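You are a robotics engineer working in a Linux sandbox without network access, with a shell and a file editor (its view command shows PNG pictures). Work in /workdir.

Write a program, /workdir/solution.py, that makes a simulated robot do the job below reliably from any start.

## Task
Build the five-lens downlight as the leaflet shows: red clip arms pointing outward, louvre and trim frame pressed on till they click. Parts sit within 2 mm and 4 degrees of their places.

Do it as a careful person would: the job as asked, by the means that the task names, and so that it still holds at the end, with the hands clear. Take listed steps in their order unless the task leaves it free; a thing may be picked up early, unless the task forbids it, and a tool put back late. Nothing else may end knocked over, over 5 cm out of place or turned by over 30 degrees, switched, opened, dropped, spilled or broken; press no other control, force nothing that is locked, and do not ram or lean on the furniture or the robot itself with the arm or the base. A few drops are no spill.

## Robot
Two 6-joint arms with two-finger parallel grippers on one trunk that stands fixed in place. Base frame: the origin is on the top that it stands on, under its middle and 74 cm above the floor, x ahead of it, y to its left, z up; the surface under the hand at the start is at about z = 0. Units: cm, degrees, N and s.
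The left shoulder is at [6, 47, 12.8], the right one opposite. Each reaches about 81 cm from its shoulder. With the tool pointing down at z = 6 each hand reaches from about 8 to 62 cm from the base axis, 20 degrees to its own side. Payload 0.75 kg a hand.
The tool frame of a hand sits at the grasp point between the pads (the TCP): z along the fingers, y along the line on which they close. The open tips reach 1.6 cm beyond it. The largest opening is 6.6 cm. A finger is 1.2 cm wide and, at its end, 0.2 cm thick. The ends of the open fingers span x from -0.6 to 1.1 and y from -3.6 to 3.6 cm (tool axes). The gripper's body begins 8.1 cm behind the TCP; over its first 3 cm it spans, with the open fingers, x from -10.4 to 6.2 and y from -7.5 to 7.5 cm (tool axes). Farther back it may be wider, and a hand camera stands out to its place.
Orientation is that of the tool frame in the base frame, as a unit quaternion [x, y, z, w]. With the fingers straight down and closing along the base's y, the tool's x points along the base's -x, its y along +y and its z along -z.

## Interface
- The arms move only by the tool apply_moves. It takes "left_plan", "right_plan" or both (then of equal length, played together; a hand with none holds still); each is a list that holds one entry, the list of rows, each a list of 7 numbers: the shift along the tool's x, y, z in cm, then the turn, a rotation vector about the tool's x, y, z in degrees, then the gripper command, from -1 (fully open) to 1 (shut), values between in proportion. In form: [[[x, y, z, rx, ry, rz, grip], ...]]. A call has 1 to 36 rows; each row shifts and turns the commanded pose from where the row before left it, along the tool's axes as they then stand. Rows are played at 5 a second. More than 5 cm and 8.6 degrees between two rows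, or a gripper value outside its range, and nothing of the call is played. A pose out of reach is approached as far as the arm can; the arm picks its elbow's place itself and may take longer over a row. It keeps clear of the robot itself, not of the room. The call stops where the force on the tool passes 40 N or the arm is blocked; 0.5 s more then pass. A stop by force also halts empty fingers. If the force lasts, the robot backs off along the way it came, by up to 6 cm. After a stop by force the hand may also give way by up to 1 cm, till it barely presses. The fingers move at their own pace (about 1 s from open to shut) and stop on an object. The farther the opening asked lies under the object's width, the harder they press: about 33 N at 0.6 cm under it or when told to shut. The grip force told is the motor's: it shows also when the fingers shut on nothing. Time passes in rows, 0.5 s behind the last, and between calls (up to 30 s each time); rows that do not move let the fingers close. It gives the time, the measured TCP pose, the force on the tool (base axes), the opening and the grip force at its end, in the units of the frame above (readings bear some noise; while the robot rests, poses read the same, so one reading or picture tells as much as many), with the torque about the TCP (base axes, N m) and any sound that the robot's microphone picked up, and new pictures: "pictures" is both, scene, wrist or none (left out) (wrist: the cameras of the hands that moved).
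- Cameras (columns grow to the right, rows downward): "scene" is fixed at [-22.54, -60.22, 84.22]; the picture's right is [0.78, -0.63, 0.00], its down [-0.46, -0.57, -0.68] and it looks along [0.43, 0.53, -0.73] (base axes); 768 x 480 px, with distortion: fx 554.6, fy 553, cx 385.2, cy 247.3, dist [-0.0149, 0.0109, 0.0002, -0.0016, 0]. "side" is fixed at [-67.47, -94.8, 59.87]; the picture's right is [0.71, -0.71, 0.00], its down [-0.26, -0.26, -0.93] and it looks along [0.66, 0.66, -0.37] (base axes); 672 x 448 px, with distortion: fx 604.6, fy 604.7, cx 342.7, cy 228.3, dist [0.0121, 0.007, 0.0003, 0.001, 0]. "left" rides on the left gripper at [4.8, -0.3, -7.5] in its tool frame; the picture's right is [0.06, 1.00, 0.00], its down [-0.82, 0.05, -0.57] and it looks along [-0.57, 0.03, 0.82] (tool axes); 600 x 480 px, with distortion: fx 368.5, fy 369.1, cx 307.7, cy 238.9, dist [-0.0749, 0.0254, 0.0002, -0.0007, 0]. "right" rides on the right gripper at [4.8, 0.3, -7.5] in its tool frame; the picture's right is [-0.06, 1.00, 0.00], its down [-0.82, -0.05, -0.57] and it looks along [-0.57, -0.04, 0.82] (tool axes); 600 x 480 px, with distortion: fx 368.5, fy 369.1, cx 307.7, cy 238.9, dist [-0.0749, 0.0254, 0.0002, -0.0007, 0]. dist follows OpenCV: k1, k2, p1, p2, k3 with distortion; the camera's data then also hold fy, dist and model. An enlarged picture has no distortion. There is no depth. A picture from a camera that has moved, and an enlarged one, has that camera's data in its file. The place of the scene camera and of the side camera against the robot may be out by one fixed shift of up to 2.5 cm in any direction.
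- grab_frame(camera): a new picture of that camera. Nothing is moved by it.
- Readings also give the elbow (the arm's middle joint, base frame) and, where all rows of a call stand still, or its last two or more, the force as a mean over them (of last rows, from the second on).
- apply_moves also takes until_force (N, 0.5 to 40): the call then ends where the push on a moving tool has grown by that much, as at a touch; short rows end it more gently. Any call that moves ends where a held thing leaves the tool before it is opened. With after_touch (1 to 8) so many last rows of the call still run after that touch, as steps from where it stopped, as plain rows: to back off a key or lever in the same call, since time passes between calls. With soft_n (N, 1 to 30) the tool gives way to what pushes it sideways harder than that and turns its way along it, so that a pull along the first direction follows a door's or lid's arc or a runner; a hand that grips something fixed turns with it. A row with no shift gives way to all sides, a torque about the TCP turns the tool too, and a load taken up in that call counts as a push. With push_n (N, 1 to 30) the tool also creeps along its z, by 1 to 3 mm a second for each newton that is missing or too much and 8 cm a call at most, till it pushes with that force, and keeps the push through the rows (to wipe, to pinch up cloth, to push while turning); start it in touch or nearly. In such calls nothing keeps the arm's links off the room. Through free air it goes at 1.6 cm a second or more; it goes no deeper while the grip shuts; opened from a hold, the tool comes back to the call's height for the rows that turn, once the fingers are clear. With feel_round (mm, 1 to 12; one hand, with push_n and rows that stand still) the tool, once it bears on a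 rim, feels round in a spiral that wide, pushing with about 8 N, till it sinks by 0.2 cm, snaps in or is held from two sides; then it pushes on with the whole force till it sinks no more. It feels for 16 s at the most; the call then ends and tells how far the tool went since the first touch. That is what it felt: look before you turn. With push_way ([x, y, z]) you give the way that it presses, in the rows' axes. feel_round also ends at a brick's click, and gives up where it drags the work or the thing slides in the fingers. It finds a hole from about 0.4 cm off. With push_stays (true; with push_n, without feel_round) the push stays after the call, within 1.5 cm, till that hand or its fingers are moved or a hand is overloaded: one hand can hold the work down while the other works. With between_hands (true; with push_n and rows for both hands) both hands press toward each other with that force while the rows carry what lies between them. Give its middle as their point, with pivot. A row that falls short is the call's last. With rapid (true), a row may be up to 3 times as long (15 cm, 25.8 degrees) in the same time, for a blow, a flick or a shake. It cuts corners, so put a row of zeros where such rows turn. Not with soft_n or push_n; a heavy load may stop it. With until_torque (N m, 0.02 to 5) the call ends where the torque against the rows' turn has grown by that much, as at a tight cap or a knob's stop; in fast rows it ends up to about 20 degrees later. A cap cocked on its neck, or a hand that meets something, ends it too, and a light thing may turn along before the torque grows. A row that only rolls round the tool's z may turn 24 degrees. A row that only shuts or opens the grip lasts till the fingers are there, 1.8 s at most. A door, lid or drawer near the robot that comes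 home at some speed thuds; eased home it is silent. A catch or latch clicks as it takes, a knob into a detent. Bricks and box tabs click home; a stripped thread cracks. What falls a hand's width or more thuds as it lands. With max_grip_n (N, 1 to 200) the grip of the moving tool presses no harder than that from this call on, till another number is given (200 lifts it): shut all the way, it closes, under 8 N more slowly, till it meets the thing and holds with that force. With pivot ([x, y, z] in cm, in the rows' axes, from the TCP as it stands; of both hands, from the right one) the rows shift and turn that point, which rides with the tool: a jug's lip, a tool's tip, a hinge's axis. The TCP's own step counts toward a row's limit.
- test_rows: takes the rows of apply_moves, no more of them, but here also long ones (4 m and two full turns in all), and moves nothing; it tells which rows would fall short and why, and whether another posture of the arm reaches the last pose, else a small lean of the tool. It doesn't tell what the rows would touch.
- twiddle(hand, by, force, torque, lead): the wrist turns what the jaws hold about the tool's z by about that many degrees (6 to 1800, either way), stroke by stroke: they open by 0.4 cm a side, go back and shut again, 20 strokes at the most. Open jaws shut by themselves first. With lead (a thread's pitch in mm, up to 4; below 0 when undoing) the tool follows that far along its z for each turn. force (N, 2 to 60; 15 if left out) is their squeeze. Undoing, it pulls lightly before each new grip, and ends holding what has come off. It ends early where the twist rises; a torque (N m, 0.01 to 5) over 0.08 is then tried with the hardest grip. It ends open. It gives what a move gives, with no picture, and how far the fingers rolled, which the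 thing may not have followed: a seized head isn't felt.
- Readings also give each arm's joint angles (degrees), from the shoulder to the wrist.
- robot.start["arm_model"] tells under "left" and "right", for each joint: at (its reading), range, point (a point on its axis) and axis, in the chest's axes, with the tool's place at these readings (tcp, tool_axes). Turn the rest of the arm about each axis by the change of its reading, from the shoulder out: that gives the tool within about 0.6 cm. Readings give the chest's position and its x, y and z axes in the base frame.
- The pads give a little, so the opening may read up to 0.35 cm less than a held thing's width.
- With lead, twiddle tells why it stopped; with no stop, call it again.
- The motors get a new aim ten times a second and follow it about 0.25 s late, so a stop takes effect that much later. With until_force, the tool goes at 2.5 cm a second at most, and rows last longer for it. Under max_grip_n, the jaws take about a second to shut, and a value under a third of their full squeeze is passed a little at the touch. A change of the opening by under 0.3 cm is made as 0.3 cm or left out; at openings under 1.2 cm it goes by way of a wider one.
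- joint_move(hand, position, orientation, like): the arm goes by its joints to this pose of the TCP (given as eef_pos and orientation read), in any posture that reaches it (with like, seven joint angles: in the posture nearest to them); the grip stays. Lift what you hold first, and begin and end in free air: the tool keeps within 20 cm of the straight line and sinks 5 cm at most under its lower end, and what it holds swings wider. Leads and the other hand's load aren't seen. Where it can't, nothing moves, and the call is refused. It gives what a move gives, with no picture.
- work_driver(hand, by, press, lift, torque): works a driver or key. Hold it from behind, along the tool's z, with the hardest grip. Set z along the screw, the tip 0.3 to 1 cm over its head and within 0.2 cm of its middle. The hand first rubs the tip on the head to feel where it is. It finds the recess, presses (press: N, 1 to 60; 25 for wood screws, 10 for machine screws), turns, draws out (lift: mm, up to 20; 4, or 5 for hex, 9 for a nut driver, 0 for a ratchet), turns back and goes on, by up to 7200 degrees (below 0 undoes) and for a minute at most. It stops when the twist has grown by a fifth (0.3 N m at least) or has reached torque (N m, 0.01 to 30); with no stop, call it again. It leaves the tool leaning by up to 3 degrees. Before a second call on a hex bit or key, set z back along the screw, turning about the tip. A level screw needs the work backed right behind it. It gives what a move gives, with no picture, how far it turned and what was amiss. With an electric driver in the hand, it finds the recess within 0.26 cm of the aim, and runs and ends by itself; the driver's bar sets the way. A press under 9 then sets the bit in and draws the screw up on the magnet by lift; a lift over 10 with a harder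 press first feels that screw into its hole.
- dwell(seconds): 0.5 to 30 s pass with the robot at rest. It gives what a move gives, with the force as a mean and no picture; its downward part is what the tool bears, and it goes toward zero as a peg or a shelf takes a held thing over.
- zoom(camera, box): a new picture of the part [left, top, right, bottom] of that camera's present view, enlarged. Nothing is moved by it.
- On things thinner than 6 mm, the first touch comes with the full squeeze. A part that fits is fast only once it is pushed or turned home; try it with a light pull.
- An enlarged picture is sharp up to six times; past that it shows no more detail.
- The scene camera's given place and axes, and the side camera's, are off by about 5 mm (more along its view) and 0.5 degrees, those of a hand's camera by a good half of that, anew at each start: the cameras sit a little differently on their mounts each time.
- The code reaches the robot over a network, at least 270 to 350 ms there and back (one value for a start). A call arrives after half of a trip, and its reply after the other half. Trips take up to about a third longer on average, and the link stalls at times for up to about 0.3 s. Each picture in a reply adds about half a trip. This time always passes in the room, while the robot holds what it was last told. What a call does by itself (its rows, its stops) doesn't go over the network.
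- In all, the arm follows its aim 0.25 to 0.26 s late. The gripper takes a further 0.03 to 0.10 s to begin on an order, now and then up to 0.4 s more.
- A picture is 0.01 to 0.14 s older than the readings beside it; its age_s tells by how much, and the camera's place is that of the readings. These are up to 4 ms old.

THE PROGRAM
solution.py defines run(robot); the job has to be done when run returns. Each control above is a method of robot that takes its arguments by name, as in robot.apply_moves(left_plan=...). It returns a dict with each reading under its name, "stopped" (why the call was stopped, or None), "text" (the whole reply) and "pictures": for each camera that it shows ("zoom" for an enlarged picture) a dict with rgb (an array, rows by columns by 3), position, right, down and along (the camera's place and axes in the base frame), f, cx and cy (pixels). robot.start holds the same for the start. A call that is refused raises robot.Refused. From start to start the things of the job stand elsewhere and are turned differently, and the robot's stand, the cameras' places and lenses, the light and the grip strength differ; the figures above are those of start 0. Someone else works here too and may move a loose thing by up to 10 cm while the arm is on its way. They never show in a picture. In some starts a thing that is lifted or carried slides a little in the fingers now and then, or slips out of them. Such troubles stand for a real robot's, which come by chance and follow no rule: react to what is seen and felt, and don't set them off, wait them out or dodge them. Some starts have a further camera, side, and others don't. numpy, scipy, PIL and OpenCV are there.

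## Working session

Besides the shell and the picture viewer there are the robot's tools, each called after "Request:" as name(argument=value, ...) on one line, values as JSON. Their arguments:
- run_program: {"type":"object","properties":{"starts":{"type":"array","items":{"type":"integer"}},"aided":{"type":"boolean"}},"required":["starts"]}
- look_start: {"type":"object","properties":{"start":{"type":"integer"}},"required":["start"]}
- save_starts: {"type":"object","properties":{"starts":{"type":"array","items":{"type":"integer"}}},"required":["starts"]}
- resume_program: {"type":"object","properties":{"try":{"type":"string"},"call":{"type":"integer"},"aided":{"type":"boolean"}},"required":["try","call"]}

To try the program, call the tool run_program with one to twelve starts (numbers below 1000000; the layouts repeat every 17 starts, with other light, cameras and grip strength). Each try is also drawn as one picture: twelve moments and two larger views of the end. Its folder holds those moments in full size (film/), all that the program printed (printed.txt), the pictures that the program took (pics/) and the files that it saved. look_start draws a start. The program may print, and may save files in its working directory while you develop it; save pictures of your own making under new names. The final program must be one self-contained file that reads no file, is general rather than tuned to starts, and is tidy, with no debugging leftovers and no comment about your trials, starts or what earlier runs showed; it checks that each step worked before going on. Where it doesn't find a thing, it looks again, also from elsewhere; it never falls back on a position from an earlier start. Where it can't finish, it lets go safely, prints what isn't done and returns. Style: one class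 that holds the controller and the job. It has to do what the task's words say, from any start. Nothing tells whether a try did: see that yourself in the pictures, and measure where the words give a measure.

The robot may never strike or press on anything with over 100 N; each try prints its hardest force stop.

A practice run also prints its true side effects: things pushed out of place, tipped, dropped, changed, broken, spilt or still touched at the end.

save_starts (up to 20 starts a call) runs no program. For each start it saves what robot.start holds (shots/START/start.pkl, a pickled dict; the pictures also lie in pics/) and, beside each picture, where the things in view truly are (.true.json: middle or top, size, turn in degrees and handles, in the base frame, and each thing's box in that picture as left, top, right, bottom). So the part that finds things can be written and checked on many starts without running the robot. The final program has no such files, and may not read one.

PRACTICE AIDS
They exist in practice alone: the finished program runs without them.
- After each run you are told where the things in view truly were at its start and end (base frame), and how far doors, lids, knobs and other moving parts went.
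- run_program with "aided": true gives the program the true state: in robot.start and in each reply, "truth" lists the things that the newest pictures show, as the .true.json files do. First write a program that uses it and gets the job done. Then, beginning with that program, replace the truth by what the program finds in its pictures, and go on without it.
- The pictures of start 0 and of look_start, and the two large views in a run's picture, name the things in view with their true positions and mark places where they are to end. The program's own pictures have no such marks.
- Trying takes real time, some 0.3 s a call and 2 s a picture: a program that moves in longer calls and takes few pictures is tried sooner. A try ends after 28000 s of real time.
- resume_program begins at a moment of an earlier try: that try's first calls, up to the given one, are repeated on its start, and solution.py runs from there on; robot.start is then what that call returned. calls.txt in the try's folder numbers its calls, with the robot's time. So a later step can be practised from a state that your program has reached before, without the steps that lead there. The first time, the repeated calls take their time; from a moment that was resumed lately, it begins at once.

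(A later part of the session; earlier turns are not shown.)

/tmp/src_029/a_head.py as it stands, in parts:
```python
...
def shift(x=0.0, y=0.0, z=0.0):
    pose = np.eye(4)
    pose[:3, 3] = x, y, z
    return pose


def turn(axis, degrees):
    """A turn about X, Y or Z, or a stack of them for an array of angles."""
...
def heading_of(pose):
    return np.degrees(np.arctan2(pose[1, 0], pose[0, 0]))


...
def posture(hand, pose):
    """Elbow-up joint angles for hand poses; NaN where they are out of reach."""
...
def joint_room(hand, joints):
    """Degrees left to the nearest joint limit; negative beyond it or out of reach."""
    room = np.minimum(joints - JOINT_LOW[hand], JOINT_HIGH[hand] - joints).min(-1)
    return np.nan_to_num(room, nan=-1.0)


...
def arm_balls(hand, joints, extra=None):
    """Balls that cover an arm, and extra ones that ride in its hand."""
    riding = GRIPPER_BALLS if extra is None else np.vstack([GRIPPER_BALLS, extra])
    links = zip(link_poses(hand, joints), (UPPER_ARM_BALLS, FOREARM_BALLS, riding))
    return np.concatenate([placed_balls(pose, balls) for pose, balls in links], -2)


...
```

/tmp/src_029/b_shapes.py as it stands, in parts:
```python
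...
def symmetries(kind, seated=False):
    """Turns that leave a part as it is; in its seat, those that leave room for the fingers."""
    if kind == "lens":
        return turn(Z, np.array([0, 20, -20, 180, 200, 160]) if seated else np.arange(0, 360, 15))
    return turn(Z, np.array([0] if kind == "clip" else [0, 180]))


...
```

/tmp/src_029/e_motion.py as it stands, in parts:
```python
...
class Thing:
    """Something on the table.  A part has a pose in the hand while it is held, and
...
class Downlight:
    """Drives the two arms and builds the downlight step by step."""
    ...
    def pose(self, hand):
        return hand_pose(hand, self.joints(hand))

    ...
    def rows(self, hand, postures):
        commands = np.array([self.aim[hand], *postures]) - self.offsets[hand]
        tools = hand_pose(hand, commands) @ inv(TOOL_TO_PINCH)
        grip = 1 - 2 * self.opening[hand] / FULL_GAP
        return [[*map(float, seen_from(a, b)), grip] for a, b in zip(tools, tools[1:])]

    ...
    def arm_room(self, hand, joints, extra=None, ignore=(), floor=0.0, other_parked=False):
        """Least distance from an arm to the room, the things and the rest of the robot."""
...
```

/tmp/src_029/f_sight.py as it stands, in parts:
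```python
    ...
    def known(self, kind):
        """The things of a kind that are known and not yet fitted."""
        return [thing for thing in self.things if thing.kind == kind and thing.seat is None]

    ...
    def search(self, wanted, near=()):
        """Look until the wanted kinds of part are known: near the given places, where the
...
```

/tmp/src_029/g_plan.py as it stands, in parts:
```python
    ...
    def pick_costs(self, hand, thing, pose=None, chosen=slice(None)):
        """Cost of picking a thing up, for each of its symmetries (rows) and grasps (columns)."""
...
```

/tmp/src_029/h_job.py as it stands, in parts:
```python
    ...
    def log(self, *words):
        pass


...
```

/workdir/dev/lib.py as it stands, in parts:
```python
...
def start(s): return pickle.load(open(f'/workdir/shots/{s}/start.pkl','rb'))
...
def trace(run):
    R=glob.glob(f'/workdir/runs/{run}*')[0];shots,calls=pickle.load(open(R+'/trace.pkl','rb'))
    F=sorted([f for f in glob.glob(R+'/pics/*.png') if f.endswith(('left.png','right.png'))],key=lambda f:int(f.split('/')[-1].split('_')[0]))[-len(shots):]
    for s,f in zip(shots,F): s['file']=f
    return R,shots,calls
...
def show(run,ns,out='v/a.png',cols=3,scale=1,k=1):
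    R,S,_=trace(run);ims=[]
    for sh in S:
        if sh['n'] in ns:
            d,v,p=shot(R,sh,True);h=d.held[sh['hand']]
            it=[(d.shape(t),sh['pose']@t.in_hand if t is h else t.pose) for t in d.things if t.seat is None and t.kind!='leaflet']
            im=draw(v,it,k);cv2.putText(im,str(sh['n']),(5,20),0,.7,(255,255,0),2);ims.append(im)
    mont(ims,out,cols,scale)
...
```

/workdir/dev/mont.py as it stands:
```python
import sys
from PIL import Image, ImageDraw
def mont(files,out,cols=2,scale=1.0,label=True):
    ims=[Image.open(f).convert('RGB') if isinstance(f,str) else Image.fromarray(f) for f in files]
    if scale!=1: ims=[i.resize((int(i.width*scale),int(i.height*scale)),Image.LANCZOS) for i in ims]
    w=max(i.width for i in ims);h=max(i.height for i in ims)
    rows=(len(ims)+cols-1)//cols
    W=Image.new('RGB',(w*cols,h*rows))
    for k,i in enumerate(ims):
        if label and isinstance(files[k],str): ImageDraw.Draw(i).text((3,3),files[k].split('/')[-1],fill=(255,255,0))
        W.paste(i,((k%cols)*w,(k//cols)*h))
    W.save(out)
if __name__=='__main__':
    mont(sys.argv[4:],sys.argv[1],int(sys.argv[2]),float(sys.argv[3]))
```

View /workdir/v/a.png

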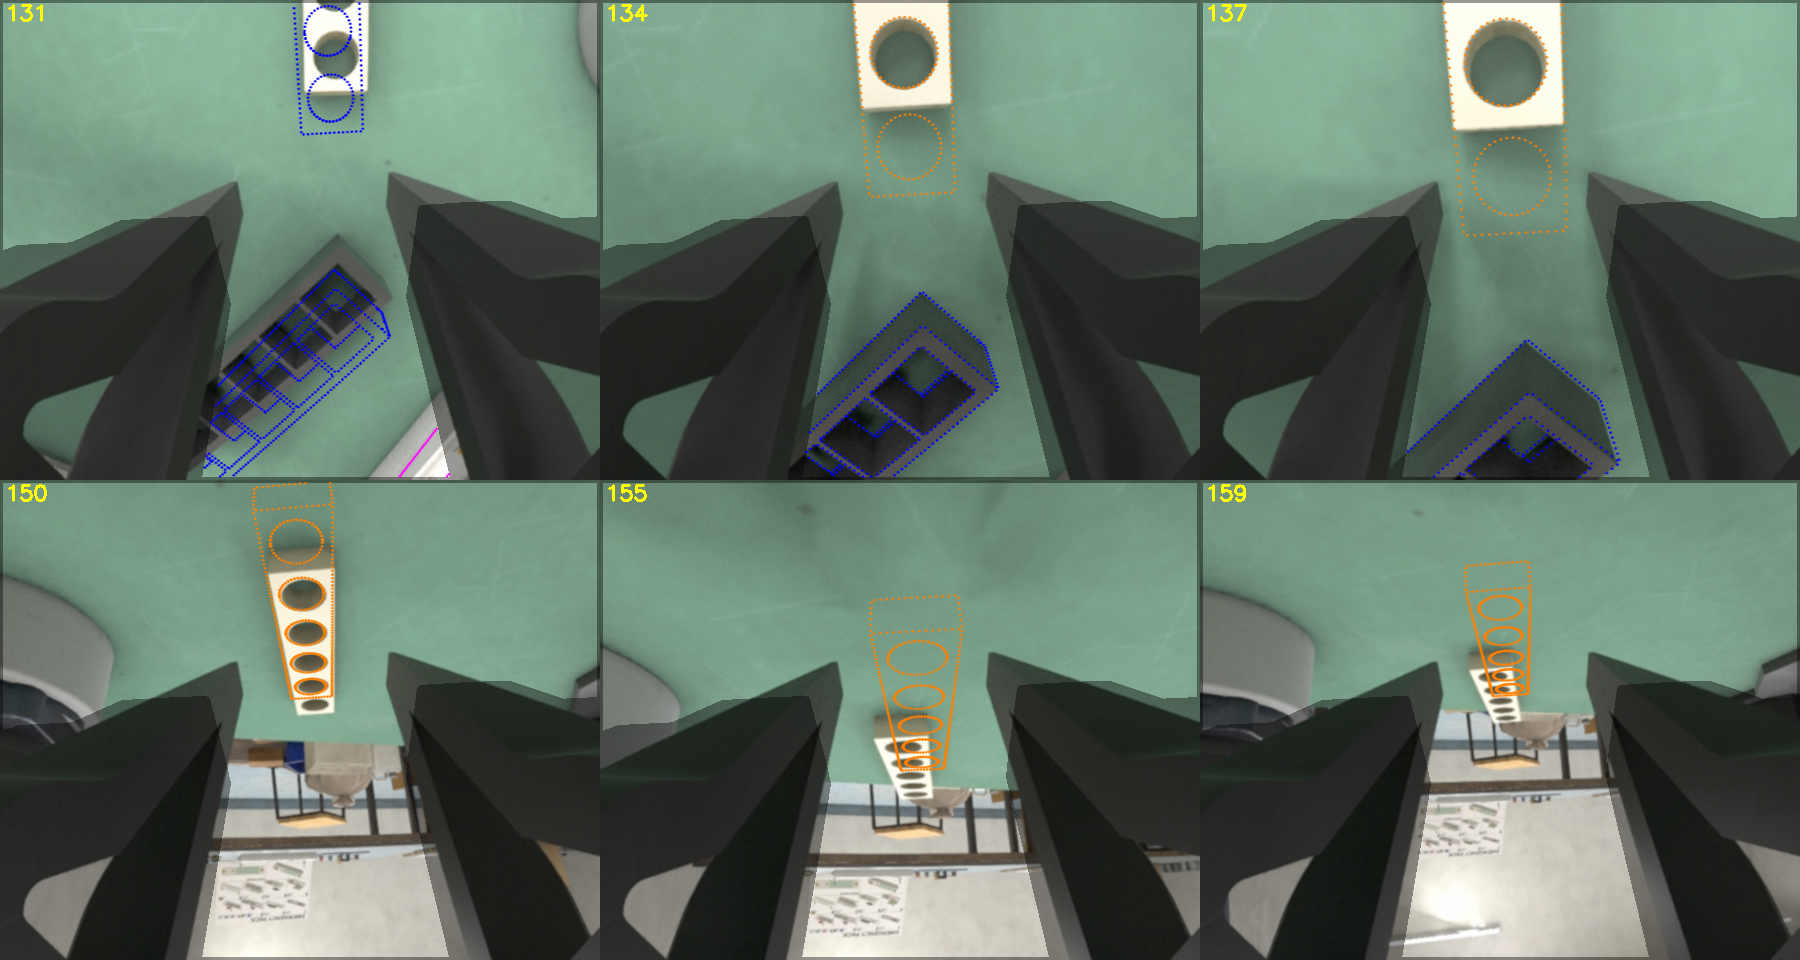

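```bash
cd /workdir && cat dev/t_map.py dev/t_plan.py; cat > /tmp/t1.py <<'E'
exec(open('dev/lib.py').read())
R,S,C=trace('029_start48')
class Rb: start=start(14); 
sh=[s for s in S if s['n']>=300][0]
d=Downlight(Rb);
for t in sh['things']:
    t=dict(t);t.pop('held');th=Thing(**t);d.things.append(th)
    if th.kind=='body': d.body=th
    print(th.kind,th.pose[:3,3],round(heading_of(th.pose)))
c=d.known('carrier')[0]
print(d.pick_costs('right',c).min())
for o in list(d.things):
    if o is c: continue
    d.things.remove(o);print(o.kind,d.pick_costs('right',c).min());d.things.append(o)
d.things=[c];k=d.pick_costs('right',c);print(k.min(),(k<np.inf).sum())
E
python3 /tmp/t1.py
```

```text
__name__='x'
exec(open('/workdir/dev/t_plan.py').read())
ims=[]
for s in eval(sys.argv[1]):
    d=world(s);k=5;im=np.full((int(86*k),int(124*k),3),(60,110,70),np.uint8)
    P=lambda p:np.c_[(62-p[:,1])*k,(66-p[:,0])*k].astype(np.int32)
    for hand,c in (('left',(255,0,0)),('right',(0,0,255))):
        g=np.array([standing(x,y,0,2) for x in range(-18,60) for y in range(-60,60)]);ok=joint_room(hand,posture(hand,g@turn(Z,180)))>0
        m=np.zeros(im.shape[:2],np.uint8)
        for u in P(g[ok][:,:3,3]): cv2.circle(m,tuple(map(int,u)),4,1,-1)
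        cv2.drawContours(im,cv2.findContours(m,cv2.RETR_LIST,cv2.CHAIN_APPROX_NONE)[0],-1,c,1)
    for t in sorted(d.things,key=lambda t:t.kind!='kit'):
        for c,col in shape_of(t.kind).solids: cv2.fillConvexPoly(im,cv2.convexHull(P(carry(t.pose,c))),PALETTE[col].tolist())
    cv2.circle(im,tuple(map(int,P(np.zeros((1,3)))[0])),6*k,(0,0,0),-1)
    sites,room=d.free_places(SITE_BALLS,d.assembly())
    for u in P(sites[:,:3,3]): cv2.circle(im,tuple(map(int,u)),2,(255,255,0),-1)
    cv2.putText(im,str(s),(5,20),0,.7,(255,255,0),2);ims.append(im)
mont(ims,'v/a.png',2,1)
exec(open('/workdir/dev/lib.py').read())
def world(s):
    d=Downlight(SimpleNamespace(start=start(s)));T=truth(s)
    for t in T:
        k=t['kind'];x,y,z=t['centre'];h=t['yaw']
        if k=='leaflet': p=standing(x-9.65,y,h+90)
        elif k=='clip':
            p=standing(x,y,h,0 if t['tilt']>20 else .6)@resting(k,turn(Y,t['tilt']));c=carry(p,np.array([[1.5,0,-.5]]))[0];p[:2,3]-=c[:2]-[x,y]
        elif k=='lens': p=standing(x,y,h,.6*(z>1.2))@resting(k,turn(Y,t['tilt']))
        else: p=standing(x,y,h,1.5*(k=='board'))
        d.note(k,p)
    if not d.known('leaflet'): d.note('leaflet',standing({2:35,3:50,4:46,5:46,8:50,11:49}[s],0,0))
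    return d
if __name__=='__main__':
  for s in eval(sys.argv[1]):
    d=world(s);t0=time.time()
    try: site,bl=d.choose_site()
    except Exception as e: print(s,'ERR',repr(e));continue
    b=d.known('body')[0];o='%d body %s %.0f -> '%(s,b.pose[:2,3],heading_of(b.pose))+('stay' if site is None else '%s %.0f'%(site[:2,3],heading_of(site)))+' %.0fs '%(time.time()-t0)
    o+=str([b.kind for b in bl])
    if site is not None: o+='pick %.0f '%min(d.pick_costs(h,b).min() for h in HANDS);b.pose=site
    for b_ in bl: d.things.remove(b_)
    for k in SEATS:
        o+=' '+k[:4]
        for t in d.known(k):
            c={h:(d.pick_costs(h,t)+np.minimum(np.min([d.direct_costs(h,k,b.pose@q) for q in SEATS[k]],0),40)).min() for h in HANDS};h=min(c,key=c.get)
            o+=' %s%.0f'%(h[0],c[h])
        for t in d.known(k): d.things.remove(t)
    print(o)
leaflet [45.43  1.42  0.  ] 2
body [29.22 -2.62  0.31] 168
kit [26.67 22.32 -0.06] -91
board [29.23 -2.62  2.11] -12
trim [ 35.34 -29.62   0.09] 84
louvre [ 22.87 -12.91   0.08] 153
carrier [ -7.14 -17.52  -0.15] 21
lens [25.88  4.49 -0.13] 0
lens [43.85 28.45 -0.1 ] 0
lens [40.   39.92 -0.24] 0
lens [ 9.14 19.06 -0.37] 0
clip [ 3.6  18.65  1.31] -82
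lens [19.14 34.18  0.34] 140
clip [29.56  6.05  1.09] -6
inf
leaflet inf
body inf
kit inf
board inf
trim inf
louvre inf
lens inf
lens inf
lens inf
lens inf
clip inf
lens inf
clip inf
inf 0
```

```bash
cd /workdir && cat >> /tmp/t1.py <<'E'
print(c.pose)
for sym in symmetries('carrier'):
  for sl in (5.8,-5.8):
    for lean in range(-70,71,10):
      g=c.pose@sym@shift(sl,0,.78)@turn(Y,lean)@shift(z=-.5)
      if g[0,2]>0.4 and g[0,3]>-5:
        j=posture('right',g);print(sl,lean,g[:3,3],j,joint_room('right',j),d.arm_room('right',j[None],ignore=[c],other_parked=True), (arm_balls('right',j)[:,2]-arm_balls('right',j)[:,3]).min())
E
python3 /tmp/t1.py | tail -n 16
```

```text
clip inf
inf 0
[[  0.94  -0.35   0.02  -7.14]
 [  0.35   0.94  -0.   -17.52]
 [ -0.01   0.01   1.    -0.15]
 [  0.     0.     0.     1.  ]]
5.8 30 [ -1.95 -15.56   0.12] [  86.46   15.71   29.18   32.     62.47 -133.79] -11.457520101500194 [-9.] 5.3230682449125295
5.8 40 [ -2.01 -15.59   0.17] [  82.14   20.51   26.7    37.98   69.67 -140.96] -7.137483891309898 [-9.] 3.6870862500434107
5.8 50 [ -2.07 -15.61   0.24] [  78.68   25.98   23.95   42.61   77.15 -146.4 ] -3.676265122823679 [-9.] 1.8889871404970178
5.8 60 [ -2.11 -15.63   0.31] [  76.05   31.88   21.03   46.37   84.71 -150.54] -1.0528021649187735 [-9.] -0.01659475216510531
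5.8 70 [ -2.15 -15.64   0.39] [  74.23   38.04   18.01   49.64   92.24 -153.73] 0.774228640698567 [-1.97] -1.971759286405407
-5.8 -70 [ -2.15 -15.64   0.39] [73.95 39.28 17.41 49.39 91.95 25.69] 1.045273274275985 [-6.06] -6.055679443173002
-5.8 -60 [ -2.11 -15.63   0.31] [75.63 33.09 20.43 46.09 84.47 28.84] -0.6291756353679148 [-9.] -3.6095769769638784
-5.8 -50 [ -2.07 -15.61   0.24] [78.09 27.12 23.38 42.31 76.98 32.92] -3.091426356536374 [-9.] -1.1194595914606933
-5.8 -40 [ -2.01 -15.59   0.17] [81.38 21.55 26.17 37.69 69.58 38.28] -6.38406282576824 [-9.] 1.339011756638219
-5.8 -30 [ -1.95 -15.56   0.12] [85.53 16.6  28.72 31.75 62.46 45.34] -10.534276348694206 [-9.] 3.691137659467417
```

```bash
cd /workdir && python3 -c "
exec(open('dev/lib.py').read())
s=start(2);print(json.dumps(s['arm_model']['right'])[:1500])
print(s['right_joint angles'])
"; ls runs/012_start2 runs/013_start2 runs/014_start2; head -c 3000 runs/014_start2/printed.txt; echo; head -c 2500 runs/013_start2/printed.txt
```

```text
{"at": [-0.03, -3.68, 0.0, 99.33, -0.07, 85.53, 0.22], "range": [[-175.0, 175.0], [-104.0, 70.0], [0.0, 0.0], [2.0, 178.0], [-175.0, 175.0], [-105.0, 126.0], [-175.0, 175.0]], "point": [[6.0, -47.0, -4.8], [6.0, -47.0, 0.0], [6.0, -47.0, 0.0], [10.01, -47.0, 30.32], [29.92, -47.01, 28.36], [39.87, -47.02, 27.37], [39.66, -47.03, 16.9]], "axis": [[0.0, 0.0, 1.0], [0.0006, 1.0, 0.0], [0.0, 0.0, 0.0], [0.0006, 1.0, 0.0], [0.9952, -0.0006, -0.0983], [0.0004, 1.0, -0.0013], [-0.0205, -0.0013, -0.9998]], "slides": [false, false, false, false, false, false, false], "tcp": [39.47, -47.04, 7.4], "tool_axes": [[-0.9998, 0.005, 0.0197], [0.005, 1.0, -0.0014], [-0.0197, -0.0013, -0.9998]]}
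[0.0, -3.7, 0.0, 99.3, -0.1, 85.5, 0.2]
runs/012_start2:
calls.txt
film
film.png
pics
printed.txt
solution.py
survey.pkl

runs/013_start2:
calls.txt
film
film.png
mast.pkl
pics
printed.txt
solution.py

runs/014_start2:
calls.txt
film
film.png
pics
printed.txt
solution.py
1 -75 50 bad waist [68.0, 73.0] | row 6: the arm would meet the robot's body; short by 0.6 cm and 3.0 degrees; another posture of the arm reaches the last pose) n=5
1 -60 45 bad waist [76.0, 129.0] | row 13: the arm would meet the robot's body; short by 0.3 cm and 1.0 degrees; no clear posture reaches the last pose from here; it does with the tool  n=24
1 -45 40 bad waist [77.0, 129.0] | row 14: the arm would meet the robot's body; short by 0.5 cm and 1.0 degrees; no clear posture reaches the last pose from here) n=23
1 -30 30 bad waist [77.0, 129.0] | row 14: the arm would meet the robot's body; short by 0.5 cm and 1.0 degrees; no clear posture reaches the last pose from here) n=23
1 -15 20 bad waist [77.0, 129.0] | row 14: the arm would meet the robot's body; short by 0.4 cm and 1.0 degrees; no clear posture reaches the last pose from here) n=23
1 0 10 bad waist [77.0, 129.0] | row 14: the arm would meet the robot's body; short by 0.4 cm and 1.0 degrees; no clear posture reaches the last pose from here) n=23
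1 15 -10 bad waist [77.0, 129.0] | row 14: the arm would meet the robot's body; short by 0.4 cm and 1.0 degrees; no clear posture reaches the last pose from here) n=23
1 30 -40 bad waist [77.0, 129.0] | row 14: the arm would meet the robot's body; short by 0.5 cm and 1.0 degrees; no clear posture reaches the last pose from here) n=23
1 45 -75 bad waist [77.0, 129.0] | row 14: the arm would meet the robot's body; short by 0.7 cm and 1.0 degrees; no clear posture reaches the last pose from here) n=23
1 60 -80 bad waist [77.0, 129.0] | row 14: the arm would meet the robot's body; short by 0.4 cm and 0.0 degrees; no clear posture reaches the last pose from here) n=23
-1 -75 50 bad waist [-68.0, -74.0] | row 6: the arm would meet the robot's body; short by 1.5 cm and 6.0 degrees; another posture of the arm reaches the last pose) n=6
-1 -30 30 bad waist [-68.0, -129.0] | row 6: the arm would meet the robot's body; short by 1.6 cm and 3.0 degrees; no clear posture reaches the last pose from here) n=31
-1 15 -10 bad waist [-68.0, -129.0] | row 6: the arm would meet the robot's body; short by 2.5 cm and 3.0 degrees; no clear posture reaches the last pose from here) n=31
-1 60 -80 bad waist [-68.0, -129.0] | row 6: the arm would meet the robot's body; short by 3.3 cm and 3.0 degrees; no clear posture reaches the last pose from here) n=31
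jm [ 122.2   -9.8   28.8    0.    71.  -177.8] REFUSED it found no way there; nothing moved
jm [ 146.7  -26.8   37.7    0.    79.1 -153.3] REFUSED it found no way there; nothing moved
jm [180.  -22.1  34.1   0.   78.  180. ] REFUSED it found no way there; nothing moved
jm [ 96.8 -20.   38.3   0.   71.7 156.8] REFUSED it found no way there; nothing moved
jm [114.4   6.5  13.6   0.   69.9 174.4] REFUSED it found no way there; nothing moved

[-4.79 15.65  1.  ] 1.0 left hand would fall short: row 7, 8, 9, 10, 11, 12, 13, 14, 15, 16, 17, 18, 19, 20, 21, 22, 23, 24, 25, 26, 27, 28, 29 (row 7: the arm would meet the robot's body; short by 0.6 cm and 1.0 degrees; no
[16.7  13.74 28.  ] 2.0 every row is in reach
[-10.54  21.1    1.  ] 2.0 left hand would fall short: row 5, 6, 7, 8, 9, 10, 11, 12, 13, 14, 15, 16, 17, 18, 19, 20, 21, 22, 23, 24, 25, 26, 27, 28, 29 (row 5: the arm would meet the robot's body; short by 0.4 cm and 1.0 degre
[ 5.2 15.3 16. ] 2.0 left hand would fall short: row 8, 9, 10, 11, 12, 13, 14, 15, 16, 17, 18, 19, 20, 21, 22, 23, 24, 25, 26, 27, 28, 29 (row 8: the arm would meet the robot's body; short by 0.3 cm and 2.0 degrees; no cl
[-14.65   7.86   1.  ] -2.7 left hand would fall short: row 6, 7, 8, 9, 10, 11, 12, 13, 14, 15, 16, 17, 18, 19, 20, 21, 22, 23, 24, 25, 26, 27, 28, 29 (row 6: the arm would meet the robot's body; short by 1.0 cm and 1.0 degrees;
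[ 5.81 17.58 28.  ] 2.0 left hand would fall short: row 12, 13, 14, 15, 16, 17, 18, 19, 20, 21, 22, 23, 24, 25, 26, 27, 28, 29 (row 12: the arm would meet the robot's body; short by 0.5 cm and 2.0 degrees; no clear posture r
[12.56  7.28 28.  ] 2.0 left hand would fall short: row 10, 11, 12, 13, 14, 15, 16, 17, 18, 19, 20, 21, 22, 23, 24, 25, 26, 27, 28, 29 (row 10: the arm would meet the robot's body; short by 0.7 cm and 2.0 degrees; no clear p
```

```bash
cd /workdir && grep -n "track body" -B1 runs/02[6-9]*/log.txt | python3 -c "
import sys,re,numpy as np
np.set_printoptions(precision=2,suppress=True,linewidth=170)
L=sys.stdin.read().split('\n');rows=[]
for a,b in zip(L,L[1:]):
    if 'hold' in a and 'track body' in b:
        m=re.search(r'track body ([\d.]+) \[(.*)\]',b);rows.append([float(m[1])]+[float(x) for x in m[2].split()])
r=np.array(rows);print(len(r));
for p in (50,90,98,99.5,100): print(p,np.percentile(np.abs(r[:,1:]),p,0),np.percentile(r[:,0],100-p))
"; grep -n "add clip" -A45 runs/029_start50/log.txt | cut -c1-150 | head -120; cat dev/t_lens.py
```

```text
446
50 [0.06 0.05 0.05 0.42 0.28 0.19] 0.73
90 [0.21 0.16 0.18 1.23 0.91 0.69] 0.62
98 [0.34 0.3  0.38 1.95 1.42 1.43] 0.388
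99.5 [0.53 0.48 0.55 2.47 1.86 2.13] 0.29
100 [0.72 0.73 1.51 2.54 2.3  2.26] 0.16
193:540 1135s == add clip
194-540 1135s fetch clip right 2.6 [12.71 -0.9   1.02]
195-545 1150s   track body 0.72 [ 0.34  0.44  0.08 -0.13 -0.82 -3.98]
196-549 1158s grasp [ 0.12  0.   -0.45  0.    0.    0.  ]
197-551 1165s   track clip 0.79 [ 0.04 -0.11  0.25 -0.22 -0.67 -0.18]
198-553 1168s   track clip 0.75 [ 0.02  0.02  0.01 -0.14  0.42 -0.14]
199-561 1180s   hold 0.19 0.71 [-0.02  0.03  0.03 -0.28  2.46  2.04]
200-561 1180s in hand [ 0.29 -0.03 -0.66  0.27 -3.33 -2.04] 1.5
201-564 1187s   hold 0.62 0.67 [-0.01  0.    0.12  0.25  2.8  -0.1 ]
202-564 1187s   track body 0.82 [ 0.49 -0.37 -1.51 -1.09  1.46  0.28]
203-566 1192s   hold 0.67 0.67 [-0. -0.  0.  0. -0. -0.]
204-566 1192s   track body 0.6 [-0.01  0.06 -0.11 -1.08  0.76 -1.12]
205-568 1197s   hold 0.63 0.63 [ 0.   -0.    0.    0.   -0.   -0.02]
206-568 1197s   track body 0.16 [ 0.72  0.6  -0.38  0.69  0.47 -0.15]
207-568 1197s SETBACK the body is not where it was
208:569 1202s == add clip
209-569 1202s in hand [ 0.34 -0.03 -0.76  0.06 -6.13 -1.9 ] 1.5
210-572 1208s   track body 0.14 [ 0.25  0.32 -0.8   0.09 -1.01  0.52]
211-627 1356s SETBACK the body cannot be seen
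212:627 1356s == add clip
213-627 1356s in hand [ 0.34 -0.03 -0.76  0.06 -6.13 -1.9 ] 1.5
214-684 1496s SETBACK the body cannot be seen
215:684 1496s == add clip
216-684 1496s in hand [ 0.34 -0.03 -0.76  0.06 -6.13 -1.9 ] 1.5
217-732 1615s   track body 0.75 [-0.01  0.16  0.04 -0.03  0.34  0.28]
218-735 1622s   hold 0.32 0.69 [-0.01  0.01 -0.    0.17 -0.36 -1.56]
219-735 1622s   track body 0.79 [-0.02 -0.05  0.05 -0.71 -0.7  -0.28]
220-737 1627s   hold 0.7 0.7 [ 0. -0.  0.  0. -0. -0.]
221-737 1627s   track body 0.84 [ 0.02  0.07 -0.08 -0.2   0.2   0.37]
222-739 1632s   hold 0.73 0.73 [-0.  0. -0.  0. -0.  0.]
223-739 1632s   track body 0.7 [-0.03 -0.01  0.02  1.12  0.11 -0.12]
224-739 1632s two sides [-0.03 -0.01  0.02  1.12  0.11 -0.12]
225-747 1642s   hold 0.68 0.68 [-0. -0.  0.  0. -0. -0.]
226-747 1642s entry [-0.02 -0.02 -1.82  0.25 -0.15 -0.05]
227-756 1655s   hold 0.63 0.75 [-0.01 -0.    0.11 -0.03  2.03  0.02]
228-756 1655s lowered [ 0.04 -0.04  0.45 -0.25  1.31 -0.01]
229-762 1666s inspect 0.7
230-762 1666s judge clip 0.68 1.0 [ 0.11  0.06 -0.07  0.99  3.2  -0.16]
231:762 1666s == add clip
232-765 1671s inspect 0.61
233-765 1671s judge clip 0.08 1.0 [-0.01  0.05 -0.   -0.14  0.28 -0.18]
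234-768 1676s inspect 0.66
235-786 1714s fetch clip left 6.2 [23.85 40.    1.2 ]
236-789 1726s   track body 0.61 [ 0.15 -0.67 -0.07 -0.11 -0.18  0.08]
237-793 1733s grasp [ 0.16  0.   -0.45  0.   -5.    0.  ]
238-796 1742s   track clip 0.79 [-0.01  0.   -0.    0.45 -0.51 -0.32]
239-799 1746s   track clip 0.73 [ 0.   -0.02  0.02  0.99  0.05  0.16]
240-807 1758s   hold 0.22 0.72 [-0.07 -0.03  0.08  1.05  5.34 -1.78]
241-807 1758s in hand [  0.22   0.02  -0.67  -0.97 -10.11   1.82] 1.5
242-810 1765s   hold 0.68 0.71 [0.02 0.   0.06 0.07 0.18 0.21]
243-810 1765s   track body 0.77 [-0.03 -0.02 -0.07  0.33  0.05 -0.17]
244-812 1770s   hold 0.72 0.72 [ 0.    0.    0.   -0.   -0.    0.01]
245-812 1770s   track body 0.7 [-0.01 -0.01 -0.    0.11 -0.06 -0.08]
246-814 1774s   hold 0.73 0.73 [ 0.    0.    0.   -0.   -0.    0.02]
247-814 1774s   track body 0.74 [ 0.   -0.01  0.04 -1.04  0.38  0.5 ]
248-814 1774s two sides [ 0.   -0.01  0.04 -1.04  0.38  0.5 ]
249-824 1788s   hold 0.59 0.67 [-0.02 -0.    0.2  -0.23  3.25  0.23]
250-834 1801s   hold 0.59 0.63 [-0.05  0.    0.15 -0.01  4.68 -0.  ]
251-838 1807s   hold 0.52 0.68 [  0.15   0.    -0.4    0.27 -10.58   0.24]
252-838 1807s entry [ -0.17  -0.35  -1.47 -10.2    2.99  -0.2 ]
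253-846 1818s   hold 0.63 0.66 [ 0.01  0.   -0.02  0.15 -1.   -0.01]
254-846 1818s lowered [ 0.2   0.26  0.47  4.01 -6.46 -0.37]
255-852 1829s inspect 0.72
256-852 1829s judge lens 0.76 1.0 [ 0.03  0.01 -0.04  0.02  0.1   0.  ]
257-852 1829s    wedged 0.31
258-852 1829s judge lens 0.83 1.0 [ 0.02  0.03 -0.05  0.06  0.05 -0.  ]
259-852 1829s    wedged 0.35
260-852 1829s judge lens 0.86 1.0 [-0.01 -0.01 -0.03  0.05 -0.   -0.  ]
261-852 1829s    wedged 0.47
262-852 1829s judge lens 0.81 1.0 [ 0.04 -0.02 -0.01  0.08  0.08 -0.  ]
263-852 1829s    wedged 0.35
264-852 1829s judge clip 0.71 0.87 [ 0.01 -0.    0.01  0.39  1.47  0.97]
265-852 1829s judge lens 0.84 1.0 [ 0.03 -0.01  0.01  0.05  0.02  0.  ]
266-852 1829s    wedged 0.46
267-855 1834s inspect 0.61
268-855 1834s == add louvre
269-855 1834s fetch louvre right 40.0 [ 37.32 -36.37  -0.17]
270-861 1848s grasp [0.  0.  0.9 0.  0.  0. ]
271-863 1853s   track louvre 0.73 [-0.03  0.01  0.04  0.02 -0.18 -0.07]
272-869 1861s   track louvre 0.78 [ 0.01 -0.01 -0.   -0.05  0.02 -0.07]
273-877 1872s   hold 0.83 0.91 [-0.02  0.04 -0.02  0.52  0.01 -0.07]
274-877 1872s in hand [ 0.06 -0.03  0.76 -0.52 -0.14  0.07] 3.33
275-880 1878s   track body 0.57 [-0.11  0.6   0.01  0.74 -0.28 -0.13]
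276-883 1884s   hold 0.86 0.86 [-0.    0.   -0.   -0.01  0.    0.  ]
exec(open('dev/lib.py').read())
O=pickle.load(open('/tmp/lensO.pkl','rb'))
def V(o):
    v=make_view(o['p'],o['cam']);v.free=np.unpackbits(o['free']).reshape(v.free.shape);return v
def run_all(O,S,fg,quiet=True,depths=(-.06,-.03,0,.03,.06)):
    out=[]
    for o in O:
        v=V(o);P=o['P'];typ=o['typ'];others=[(s or shape_of(k),p) for s,k,p in o['nb']]+[(finger_shape(fg(o['gap']),9),o['pose'])]*(typ=='held');fs=[];al=[]
        for g in variants(v,P,depths=depths):
            a,g=align(v,S,g,9,others);fs.append(fit(v,S,g,others,spread=(.6,.3)));al.append(a)
        b=max(fs,key=lambda f:f.support);ds=np.array([norm((f.pose-v.camera)[:3,3]) for f in fs]);db=norm((b.pose-v.camera)[:3,3])
        rival=max([f.support for f,x in zip(fs,ds) if abs(x-db)>.2],default=0)
        rel=(inv(b.pose)@o['pose'])[:3,3];out.append((typ,b.support,b.support-rival,(np.abs(ds-db)<.2).mean(),b.pose[2,3],rel,o['run'],o['n'],o['gap'],b.pose,others))
        if not quiet: print(o['run'],o['n'],o['hand'][0],typ,'%.2f rival %.2f'%(b.support,rival),ds-db,'z %.2f'%b.pose[2,3] if typ=='table' else rel,o['gap'])
    for typ in ('table','held'):
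        o=[x for x in out if x[0]==typ]
        if o: print(typ,len(o),'support',np.percentile([x[1] for x in o],[5,25,50]),'margin',np.percentile([x[2] for x in o],[5,25,50]),'conv',np.mean([x[3] for x in o]))
    z=np.array([x[4] for x in out if x[0]=='table']);z=z[z<1];z=np.where(z>.35,z-.6,z);print("z",np.percentile(np.r_[z,0],[5,25,50,75,95]))
    H=[x for x in out if x[0]=='held'];j=[norm(a[5]-b[5]) for a,b in zip(H,H[1:]) if a[6]==b[6] and b[7]-a[7]<18 and abs(a[8]-b[8])<.03];print('held jumps',np.percentile(j+[0],[50,75,90,97]),len(j))
    return out
```

```bash
cd /workdir && python3 -c "
exec(open('dev/lib.py').read())
show('029_start50',[564,566,735,824,834,838],cols=3,scale=1)
"
```

```text
(no output)
```

View /workdir/v/a.png

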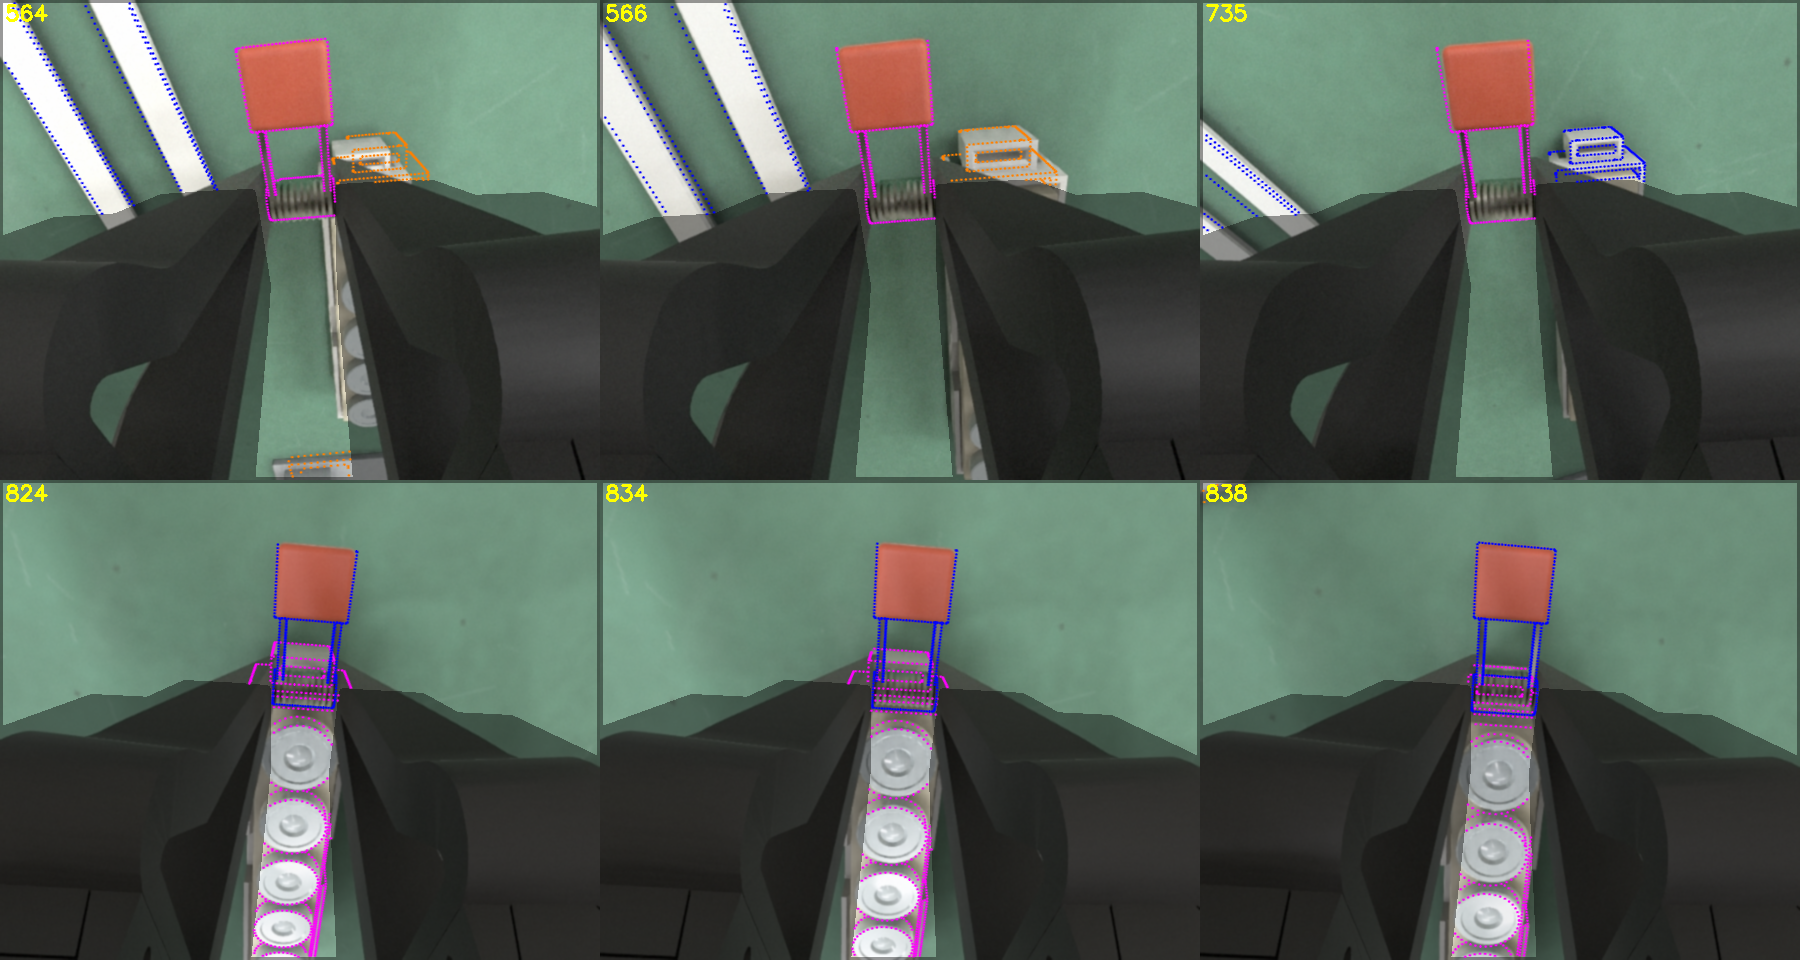

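```bash
cd /workdir && python3 - <<'E'
import re,glob,numpy as np
np.set_printoptions(precision=2,suppress=True,linewidth=170)
D={}
for f in sorted(glob.glob('runs/02[5-9]*/log.txt')):
    k=None;L=open(f).read().split('\n')
    for i,l in enumerate(L):
        m=re.search(r'== add (\w+)',l)
        if m: k=m[1]
        m=re.search(r'lowered \[(.*)\]',l)
        if m:
            bad='did not go in' in L[i+1]
            D.setdefault(k,[]).append(([float(x) for x in m[1].split()],bad,f[5:16],l.split()[0]))
for k,v in D.items():
    a=np.array([x[0] for x in v if not x[1]]);print(k,len(a),'lat',np.percentile(np.hypot(a[:,0],a[:,1]),[50,90,100]),'z',np.percentile(a[:,2],[0,10,50,90,100]),'rot',np.percentile(np.abs(a[:,3:]),90,0))
    for x in v:
        if x[1] or np.hypot(*x[0][:2])>.22: print('    ',x)
E
cat dev/t_hold.py; grep -n "add lens" -A32 runs/029_start42/log.txt | cut -c1-130 | sed -n 60,175p
```

```text
board 15 lat [0.1  0.14 0.15] z [0.26 0.45 0.63 0.73 0.79] rot [0.36 0.8  0.25]
     ([-0.23, 0.07, 0.67, 0.26, 3.58, 0.4], True, '029_start42', '113')
carrier 14 lat [0.08 0.22 0.26] z [-0.29 -0.09 -0.03  0.05  0.06] rot [1.18 1.66 0.36]
     ([-0.23, -0.12, -0.29, -0.2, 2.15, 0.0], False, '026_start27', '207')
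     ([-0.14, 0.04, 0.41, 0.22, 3.83, 0.06], True, '029_start45', '167')
     ([-0.1, 0.24, -0.04, 1.59, 1.42, 0.54], False, '029_start45', '199')
lens 74 lat [0.12 0.31 0.47] z [0.07 0.32 0.47 0.64 0.75] rot [0.72 0.72 0.23]
     ([-0.22, -0.04, 0.45, -0.46, 0.67, 0.12], False, '025_start21', '326')
     ([-0.22, -0.11, 0.32, -0.49, 0.73, -0.11], False, '025_start21', '421')
     ([-0.24, -0.18, 0.41, -0.18, 0.73, -0.42], False, '025_start21', '457')
     ([-0.27, -0.08, 0.41, -0.42, 1.46, 0.09], False, '025_start22', '299')
     ([-0.17, -0.38, 0.38, -0.67, 0.51, -0.37], False, '025_start22', '365')
     ([-0.11, -0.27, 0.44, -1.05, 0.61, -0.17], False, '025_start22', '409')
     ([-0.15, -0.29, 0.54, -0.65, 0.5, -0.09], False, '025_start22', '521')
     ([0.34, 0.02, 0.94, 0.23, -0.56, -0.08], True, '025_start22', '700')
     ([-0.45, -0.12, 0.56, -0.42, 0.71, 0.13], False, '025_start22', '758')
     ([0.21, 0.18, 0.33, 0.03, -0.43, -0.28], False, '026_start18', '242')
     ([-0.03, -0.12, 1.69, 0.16, -0.34, -0.05], True, '026_start18', '398')
     ([-0.07, -0.08, 1.45, -0.05, 0.26, 0.07], True, '026_start18', '447')
     ([0.41, -0.03, 1.73, 0.07, -0.53, -0.02], True, '026_start18', '480')
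     ([-0.2, 0.24, 0.36, 0.4, 0.25, -0.51], False, '026_start26', '355')
     ([-0.1, 0.26, 0.39, 0.29, 0.01, -0.04], False, '026_start26', '414')
     ([-0.07, 0.35, 0.49, 0.88, 0.31, 0.62], False, '026_start26', '463')
     ([0.1, 0.33, 0.36, 0.98, 0.47, -0.07], False, '026_start26', '580')
     ([-0.11, 0.27, 0.38, 0.45, -0.05, -0.12], False, '026_start27', '374')
     ([-0.32, -0.16, 0.34, -0.89, 1.61, -0.13], False, '026_start29', '427')
     ([-0.23, 0.21, 0.39, 0.29, 0.71, 0.08], False, '026_start29', '488')
     ([-0.21, 0.16, 0.4, 0.29, 0.35, 0.11], False, '026_start29', '625')
     ([-0.19, -0.31, 0.07, -0.36, 0.78, -0.04], False, '026_start29', '685')
     ([-0.2, -0.12, 0.22, -0.81, 1.03, -0.06], False, '026_start30', '347')
     ([-0.07, -0.29, 0.31, -0.64, 0.86, -0.34], False, '026_start30', '397')
     ([0.21, 0.08, 0.64, 0.28, -0.16, -0.03], False, '029_start40', '252')
clip 26 lat [0.1  0.18 0.33] z [0.05 0.2  0.42 0.48 0.59] rot [1.4  8.75 0.52]
     ([0.05, 0.01, 1.23, -0.75, 3.39, -1.33], True, '029_start40', '618')
     ([0.2, 0.26, 0.47, 4.01, -6.46, -0.37], False, '029_start50', '846')
louvre 13 lat [0.06 0.11 0.15] z [0.   0.15 0.25 0.34 0.39] rot [0.96 0.58 0.2 ]
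trim 13 lat [0.05 0.15 0.17] z [0.12 0.13 0.15 0.19 0.21] rot [0.61 0.71 0.2 ]
     ([-0.09, 0.22, 0.95, 0.38, 0.42, 0.06], True, '029_start45', '837')
import re,glob,sys,numpy as np
np.set_printoptions(precision=2,suppress=True,linewidth=170)
rows={}
for f in sum([glob.glob(f'runs/{a}*/log.txt') for a in sys.argv[1:]],[]):
    L=open(f).read().split('\n');kind=None;first=False
    for l,nx in zip(L,L[1:]):
        m=re.search(r'track (\w+)',l)
        if ' grasp ' in l: first=True;kind=None
        if m and first: kind=m[1]
        if ' hold ' in l:
            v=np.array(re.findall(r'-?\d+\.\d*',l.split('hold')[1]),float)
            if not first and 'lowered' not in nx: rows.setdefault(kind,[]).append((f[5:16],l.split()[0],v))
            first=False
for k,r in rows.items():
    d=np.array([x[2][1]-x[2][0] for x in r]);print(k,len(r),'>.03',(d>.025).sum(),'>.08',(d>.08).sum(),'>.12',(d>.12).sum(),'>.2',(d>.2).sum())
    for x in r:
        if x[2][1]-x[2][0]>(.1 if k!='lens' else .2): print('   ',*x)
122-348 654s   hold 0.38 0.59 [-0.14  0.   -0.12 -0.    0.    0.  ]
123-348 654s lowered [-0.21  0.03  0.4   0.2   1.32  0.  ]
124-354 665s inspect 0.76
125-354 665s judge lens 0.71 1.0 [ 0.03 -0.01 -0.07  0.14  0.02  0.  ]
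126-354 665s    wedged 0.31
127:354 665s == add lens
128-354 665s fetch lens left 3.5 [17.09 29.54 -0.05]
129-358 673s grasp [  0.09   0.     0.8    0.   -10.     0.  ]
130-361 681s   track lens 0.96 [-0.05  0.08 -0.01  0.01  0.21 -0.05]
131-365 686s   track lens 0.77 [-0.07 -0.04 -0.04 -0.12  1.1  -0.11]
132-373 697s   hold 0.5 0.6 [-0.15  0.02 -0.37 -0.    0.01  0.  ]
133-373 697s in hand [  0.51  -0.02   0.58   0.   -12.3   -0.  ] 2.23
134-376 709s   hold 0.22 0.65 [ 0.03 -0.02 -0.08 -0.    0.01  0.  ]
135-386 727s fetch lens right 0.8 [36.9   0.02 -0.04]
136-391 738s   track body 0.78 [-1.32 -0.72 -0.05  1.06  0.17  1.85]
137-407 773s grasp [0.   0.   0.79 0.   0.   0.  ]
138-413 788s   track lens 0.84 [ 0.04 -0.02  0.02  0.14  0.66 -0.22]
139-416 793s   track lens 0.77 [-0.11  0.01 -0.13 -0.    1.16 -0.07]
140-424 804s   hold 0.56 0.72 [-0.02  0.04  0.01  0.01  0.01 -0.  ]
141-424 804s in hand [-0.28 -0.04  0.5  -0.01 -0.1   0.  ] 2.23
142-427 813s   hold 0.66 0.7 [ 0.01 -0.02  0.02 -0.    0.01 -0.  ]
143-427 813s   track body 0.83 [ 0.03 -0.02  0.02 -0.55 -0.03 -0.36]
144-429 817s   hold 0.7 0.7 [ 0.  0.  0. -0.  0. -0.]
145-429 817s   track body 0.82 [ 0.03  0.02  0.03  0.02 -0.18  0.02]
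146-431 821s   hold 0.7 0.7 [ 0.    0.    0.   -0.01  0.    0.  ]
147-431 821s   track body 0.8 [-0.09 -0.01 -0.04  0.17  0.    0.14]
148-431 821s two sides [-0.09 -0.01 -0.04  0.17  0.    0.14]
149-441 835s   hold 0.64 0.64 [ 0.  0. -0. -0.  0. -0.]
150-441 835s entry [ 0.01 -0.04 -1.52  0.11  0.2   0.11]
151-445 840s   hold 0.65 0.65 [-0.  0.  0. -0.  0. -0.]
152-445 840s lowered [ 0.07 -0.1   0.51 -0.55 -0.22 -0.15]
153-451 851s inspect 0.77
154-451 851s judge lens 0.71 1.0 [-0.06 -0.01 -0.04  0.05 -0.07 -0.  ]
155-451 851s    wedged 0.26
156:451 851s == add lens
157-469 903s fetch lens left 9.8 [26.24 35.27  0.35]
158-472 919s   track body 0.7 [ 1.4   0.61  0.13 -0.34  0.1  -1.87]
159-475 926s   track lens 0.84 [ 0.08 -0.09  0.07  1.8  -0.81 -0.05]
160-476 926s grasp [-0.26  0.    0.86  0.   30.    0.  ]
161-481 937s   track lens 0.81 [ 0.06  0.08 -0.01  1.78 -0.68  2.21]
162-486 943s   track lens 0.69 [-0.13  0.04 -0.1   1.1   1.49  0.06]
163-494 955s   hold 0.38 0.38 [ 0.   -0.   -0.    0.01  0.   -0.  ]
164-494 955s in hand [-0.27  0.    0.71 -0.01 29.73 -0.  ] 2.23
165-497 963s   hold 0.31 0.45 [-1.02  0.2  -0.43  0.01  0.   -0.  ]
166-497 963s   track body 0.74 [ 0.04  0.05  0.09  0.64 -0.22  0.29]
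167-499 966s   hold 0.45 0.45 [ 0.  0. -0. -0.  0. -0.]
168-499 966s   track body 0.7 [ 0.16  0.08 -0.15  0.19 -0.86 -0.66]
169-502 972s   hold 0.44 0.44 [-0.  0.  0.  0. -0. -0.]
170-502 972s   track body 0.79 [-0.19  0.    0.13 -0.62  0.87  0.06]
171-502 972s two sides [-0.19  0.    0.13 -0.62  0.87  0.06]
172-507 980s   hold 0.45 0.45 [ 0.  0. -0. -0.  0. -0.]
173-507 980s entry [-0.02 -0.01 -1.46  0.13 -0.25 -0.01]
174-516 992s   hold 0.51 0.51 [ 0. -0. -0.  0. -0. -0.]
175-516 992s lowered [-0.01  0.2   0.61  0.41 -0.4  -0.03]
176-522 1004s inspect 0.64
177-522 1004s judge lens 0.71 1.0 [-0.01 -0.03 -0.04  0.14 -0.01  0.  ]
178-522 1004s    wedged 0.28
179-522 1004s judge lens 0.79 1.0 [ 0.02  0.01 -0.07 -0.14  0.05  0.  ]
180-522 1004s    wedged 0.27
181-522 1004s judge lens 0.65 1.0 [-0.01  0.01 -0.07  0.1  -0.01  0.  ]
182-522 1004s    wedged 0.31
183-522 1004s judge lens 0.36 1.0 [-0.03 -0.07  0.08  0.07 -0.    0.  ]
184-522 1004s    wedged 0.41
185-522 1004s judge lens 0.25 1.0 [ 0.06  0.1   0.09 -0.09  0.03 -0.  ]
186-522 1004s    wedged 0.29
187-525 1011s inspect 0.68
188-525 1011s judge lens 0.42 1.0 [ 0.07 -0.02  0.08  0.02  0.06 -0.  ]
--
193:525 1011s == add lens
194-528 1017s inspect 0.63
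195-528 1017s judge lens 0.34 1.0 [-0.05 -0.08  0.09  0.07 -0.01  0.  ]
196-528 1017s    wedged 0.39
197-528 1017s judge lens 0.26 1.0 [-0.04 -0.1   0.09  0.09 -0.02  0.  ]
198-528 1017s    wedged 0.32
199-531 1022s inspect 0.68
200-531 1022s judge lens 0.49 1.0 [ 0.07 -0.02  0.08  0.02  0.05  0.  ]
201-531 1022s    wedged 0.44
202-531 1022s judge lens 0.2 1.0 [-0.   -0.07  0.08  0.07  0.01  0.  ]
203-531 1022s    wedged 0.42
204-595 1215s SETBACK no lens was found
205:595 1215s == add lens
206-600 1233s inspect 0.64
207-600 1233s judge lens 0.45 1.0 [-0.05  0.04 -0.04 -0.05 -0.03  0.01]
208-600 1233s    wedged 0.45
209-600 1233s judge lens 0.24 1.0 [-0.05 -0.09  0.09  0.08 -0.03  0.  ]
210-600 1233s    wedged 0.29
211-603 1239s inspect 0.68
212-603 1239s judge lens 0.48 1.0 [ 0.08 -0.02  0.08  0.04  0.07  0.  ]
213-603 1239s    wedged 0.43
214-603 1239s judge lens 0.23 1.0 [-0.05 -0.11  0.07  0.08 -0.03  0.  ]
215-603 1239s    wedged 0.43
216-667 1426s SETBACK no lens was found
217:667 1426s == add lens
218-672 1442s inspect 0.63
219-672 1442s judge lens 0.42 1.0 [-0.04  0.03 -0.05 -0.03 -0.02  0.  ]
220-672 1442s    wedged 0.39
221-672 1442s judge lens 0.28 1.0 [-0.01 -0.08  0.09  0.07 -0.01 -0.  ]
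222-672 1442s    wedged 0.31
223-675 1448s inspect 0.69
224-675 1448s judge lens 0.46 1.0 [ 0.08 -0.02  0.09  0.02  0.04  0.  ]
225-675 1448s    wedged 0.45
226-675 1448s judge lens 0.22 1.0 [-0.01 -0.08  0.08  0.08 -0.01  0.  ]
227-675 1448s    wedged 0.45
228-740 1639s SETBACK no lens was found
229:766 1718s == add lens
230-769 1731s inspect 0.63
231-769 1731s judge lens 0.4 1.0 [-0.01  0.04 -0.04 -0.04  0.01  0.  ]
232-769 1731s    wedged 0.37
233-769 1731s judge lens 0.26 1.0 [-0.05 -0.1   0.08  0.09 -0.03 -0.  ]
234-769 1731s    wedged 0.35
235-772 1736s inspect 0.68
236-772 1736s judge lens 0.44 1.0 [ 0.08 -0.02  0.09  0.02  0.06  0.  ]
237-772 1736s    wedged 0.49
238-772 1736s judge lens 0.23 1.0 [-0.04 -0.1   0.08  0.08 -0.03  0.  ]
239-772 1736s    wedged 0.44
240-772 1736s fetch lens right 12.6 [31.91 -4.61  2.99]
```

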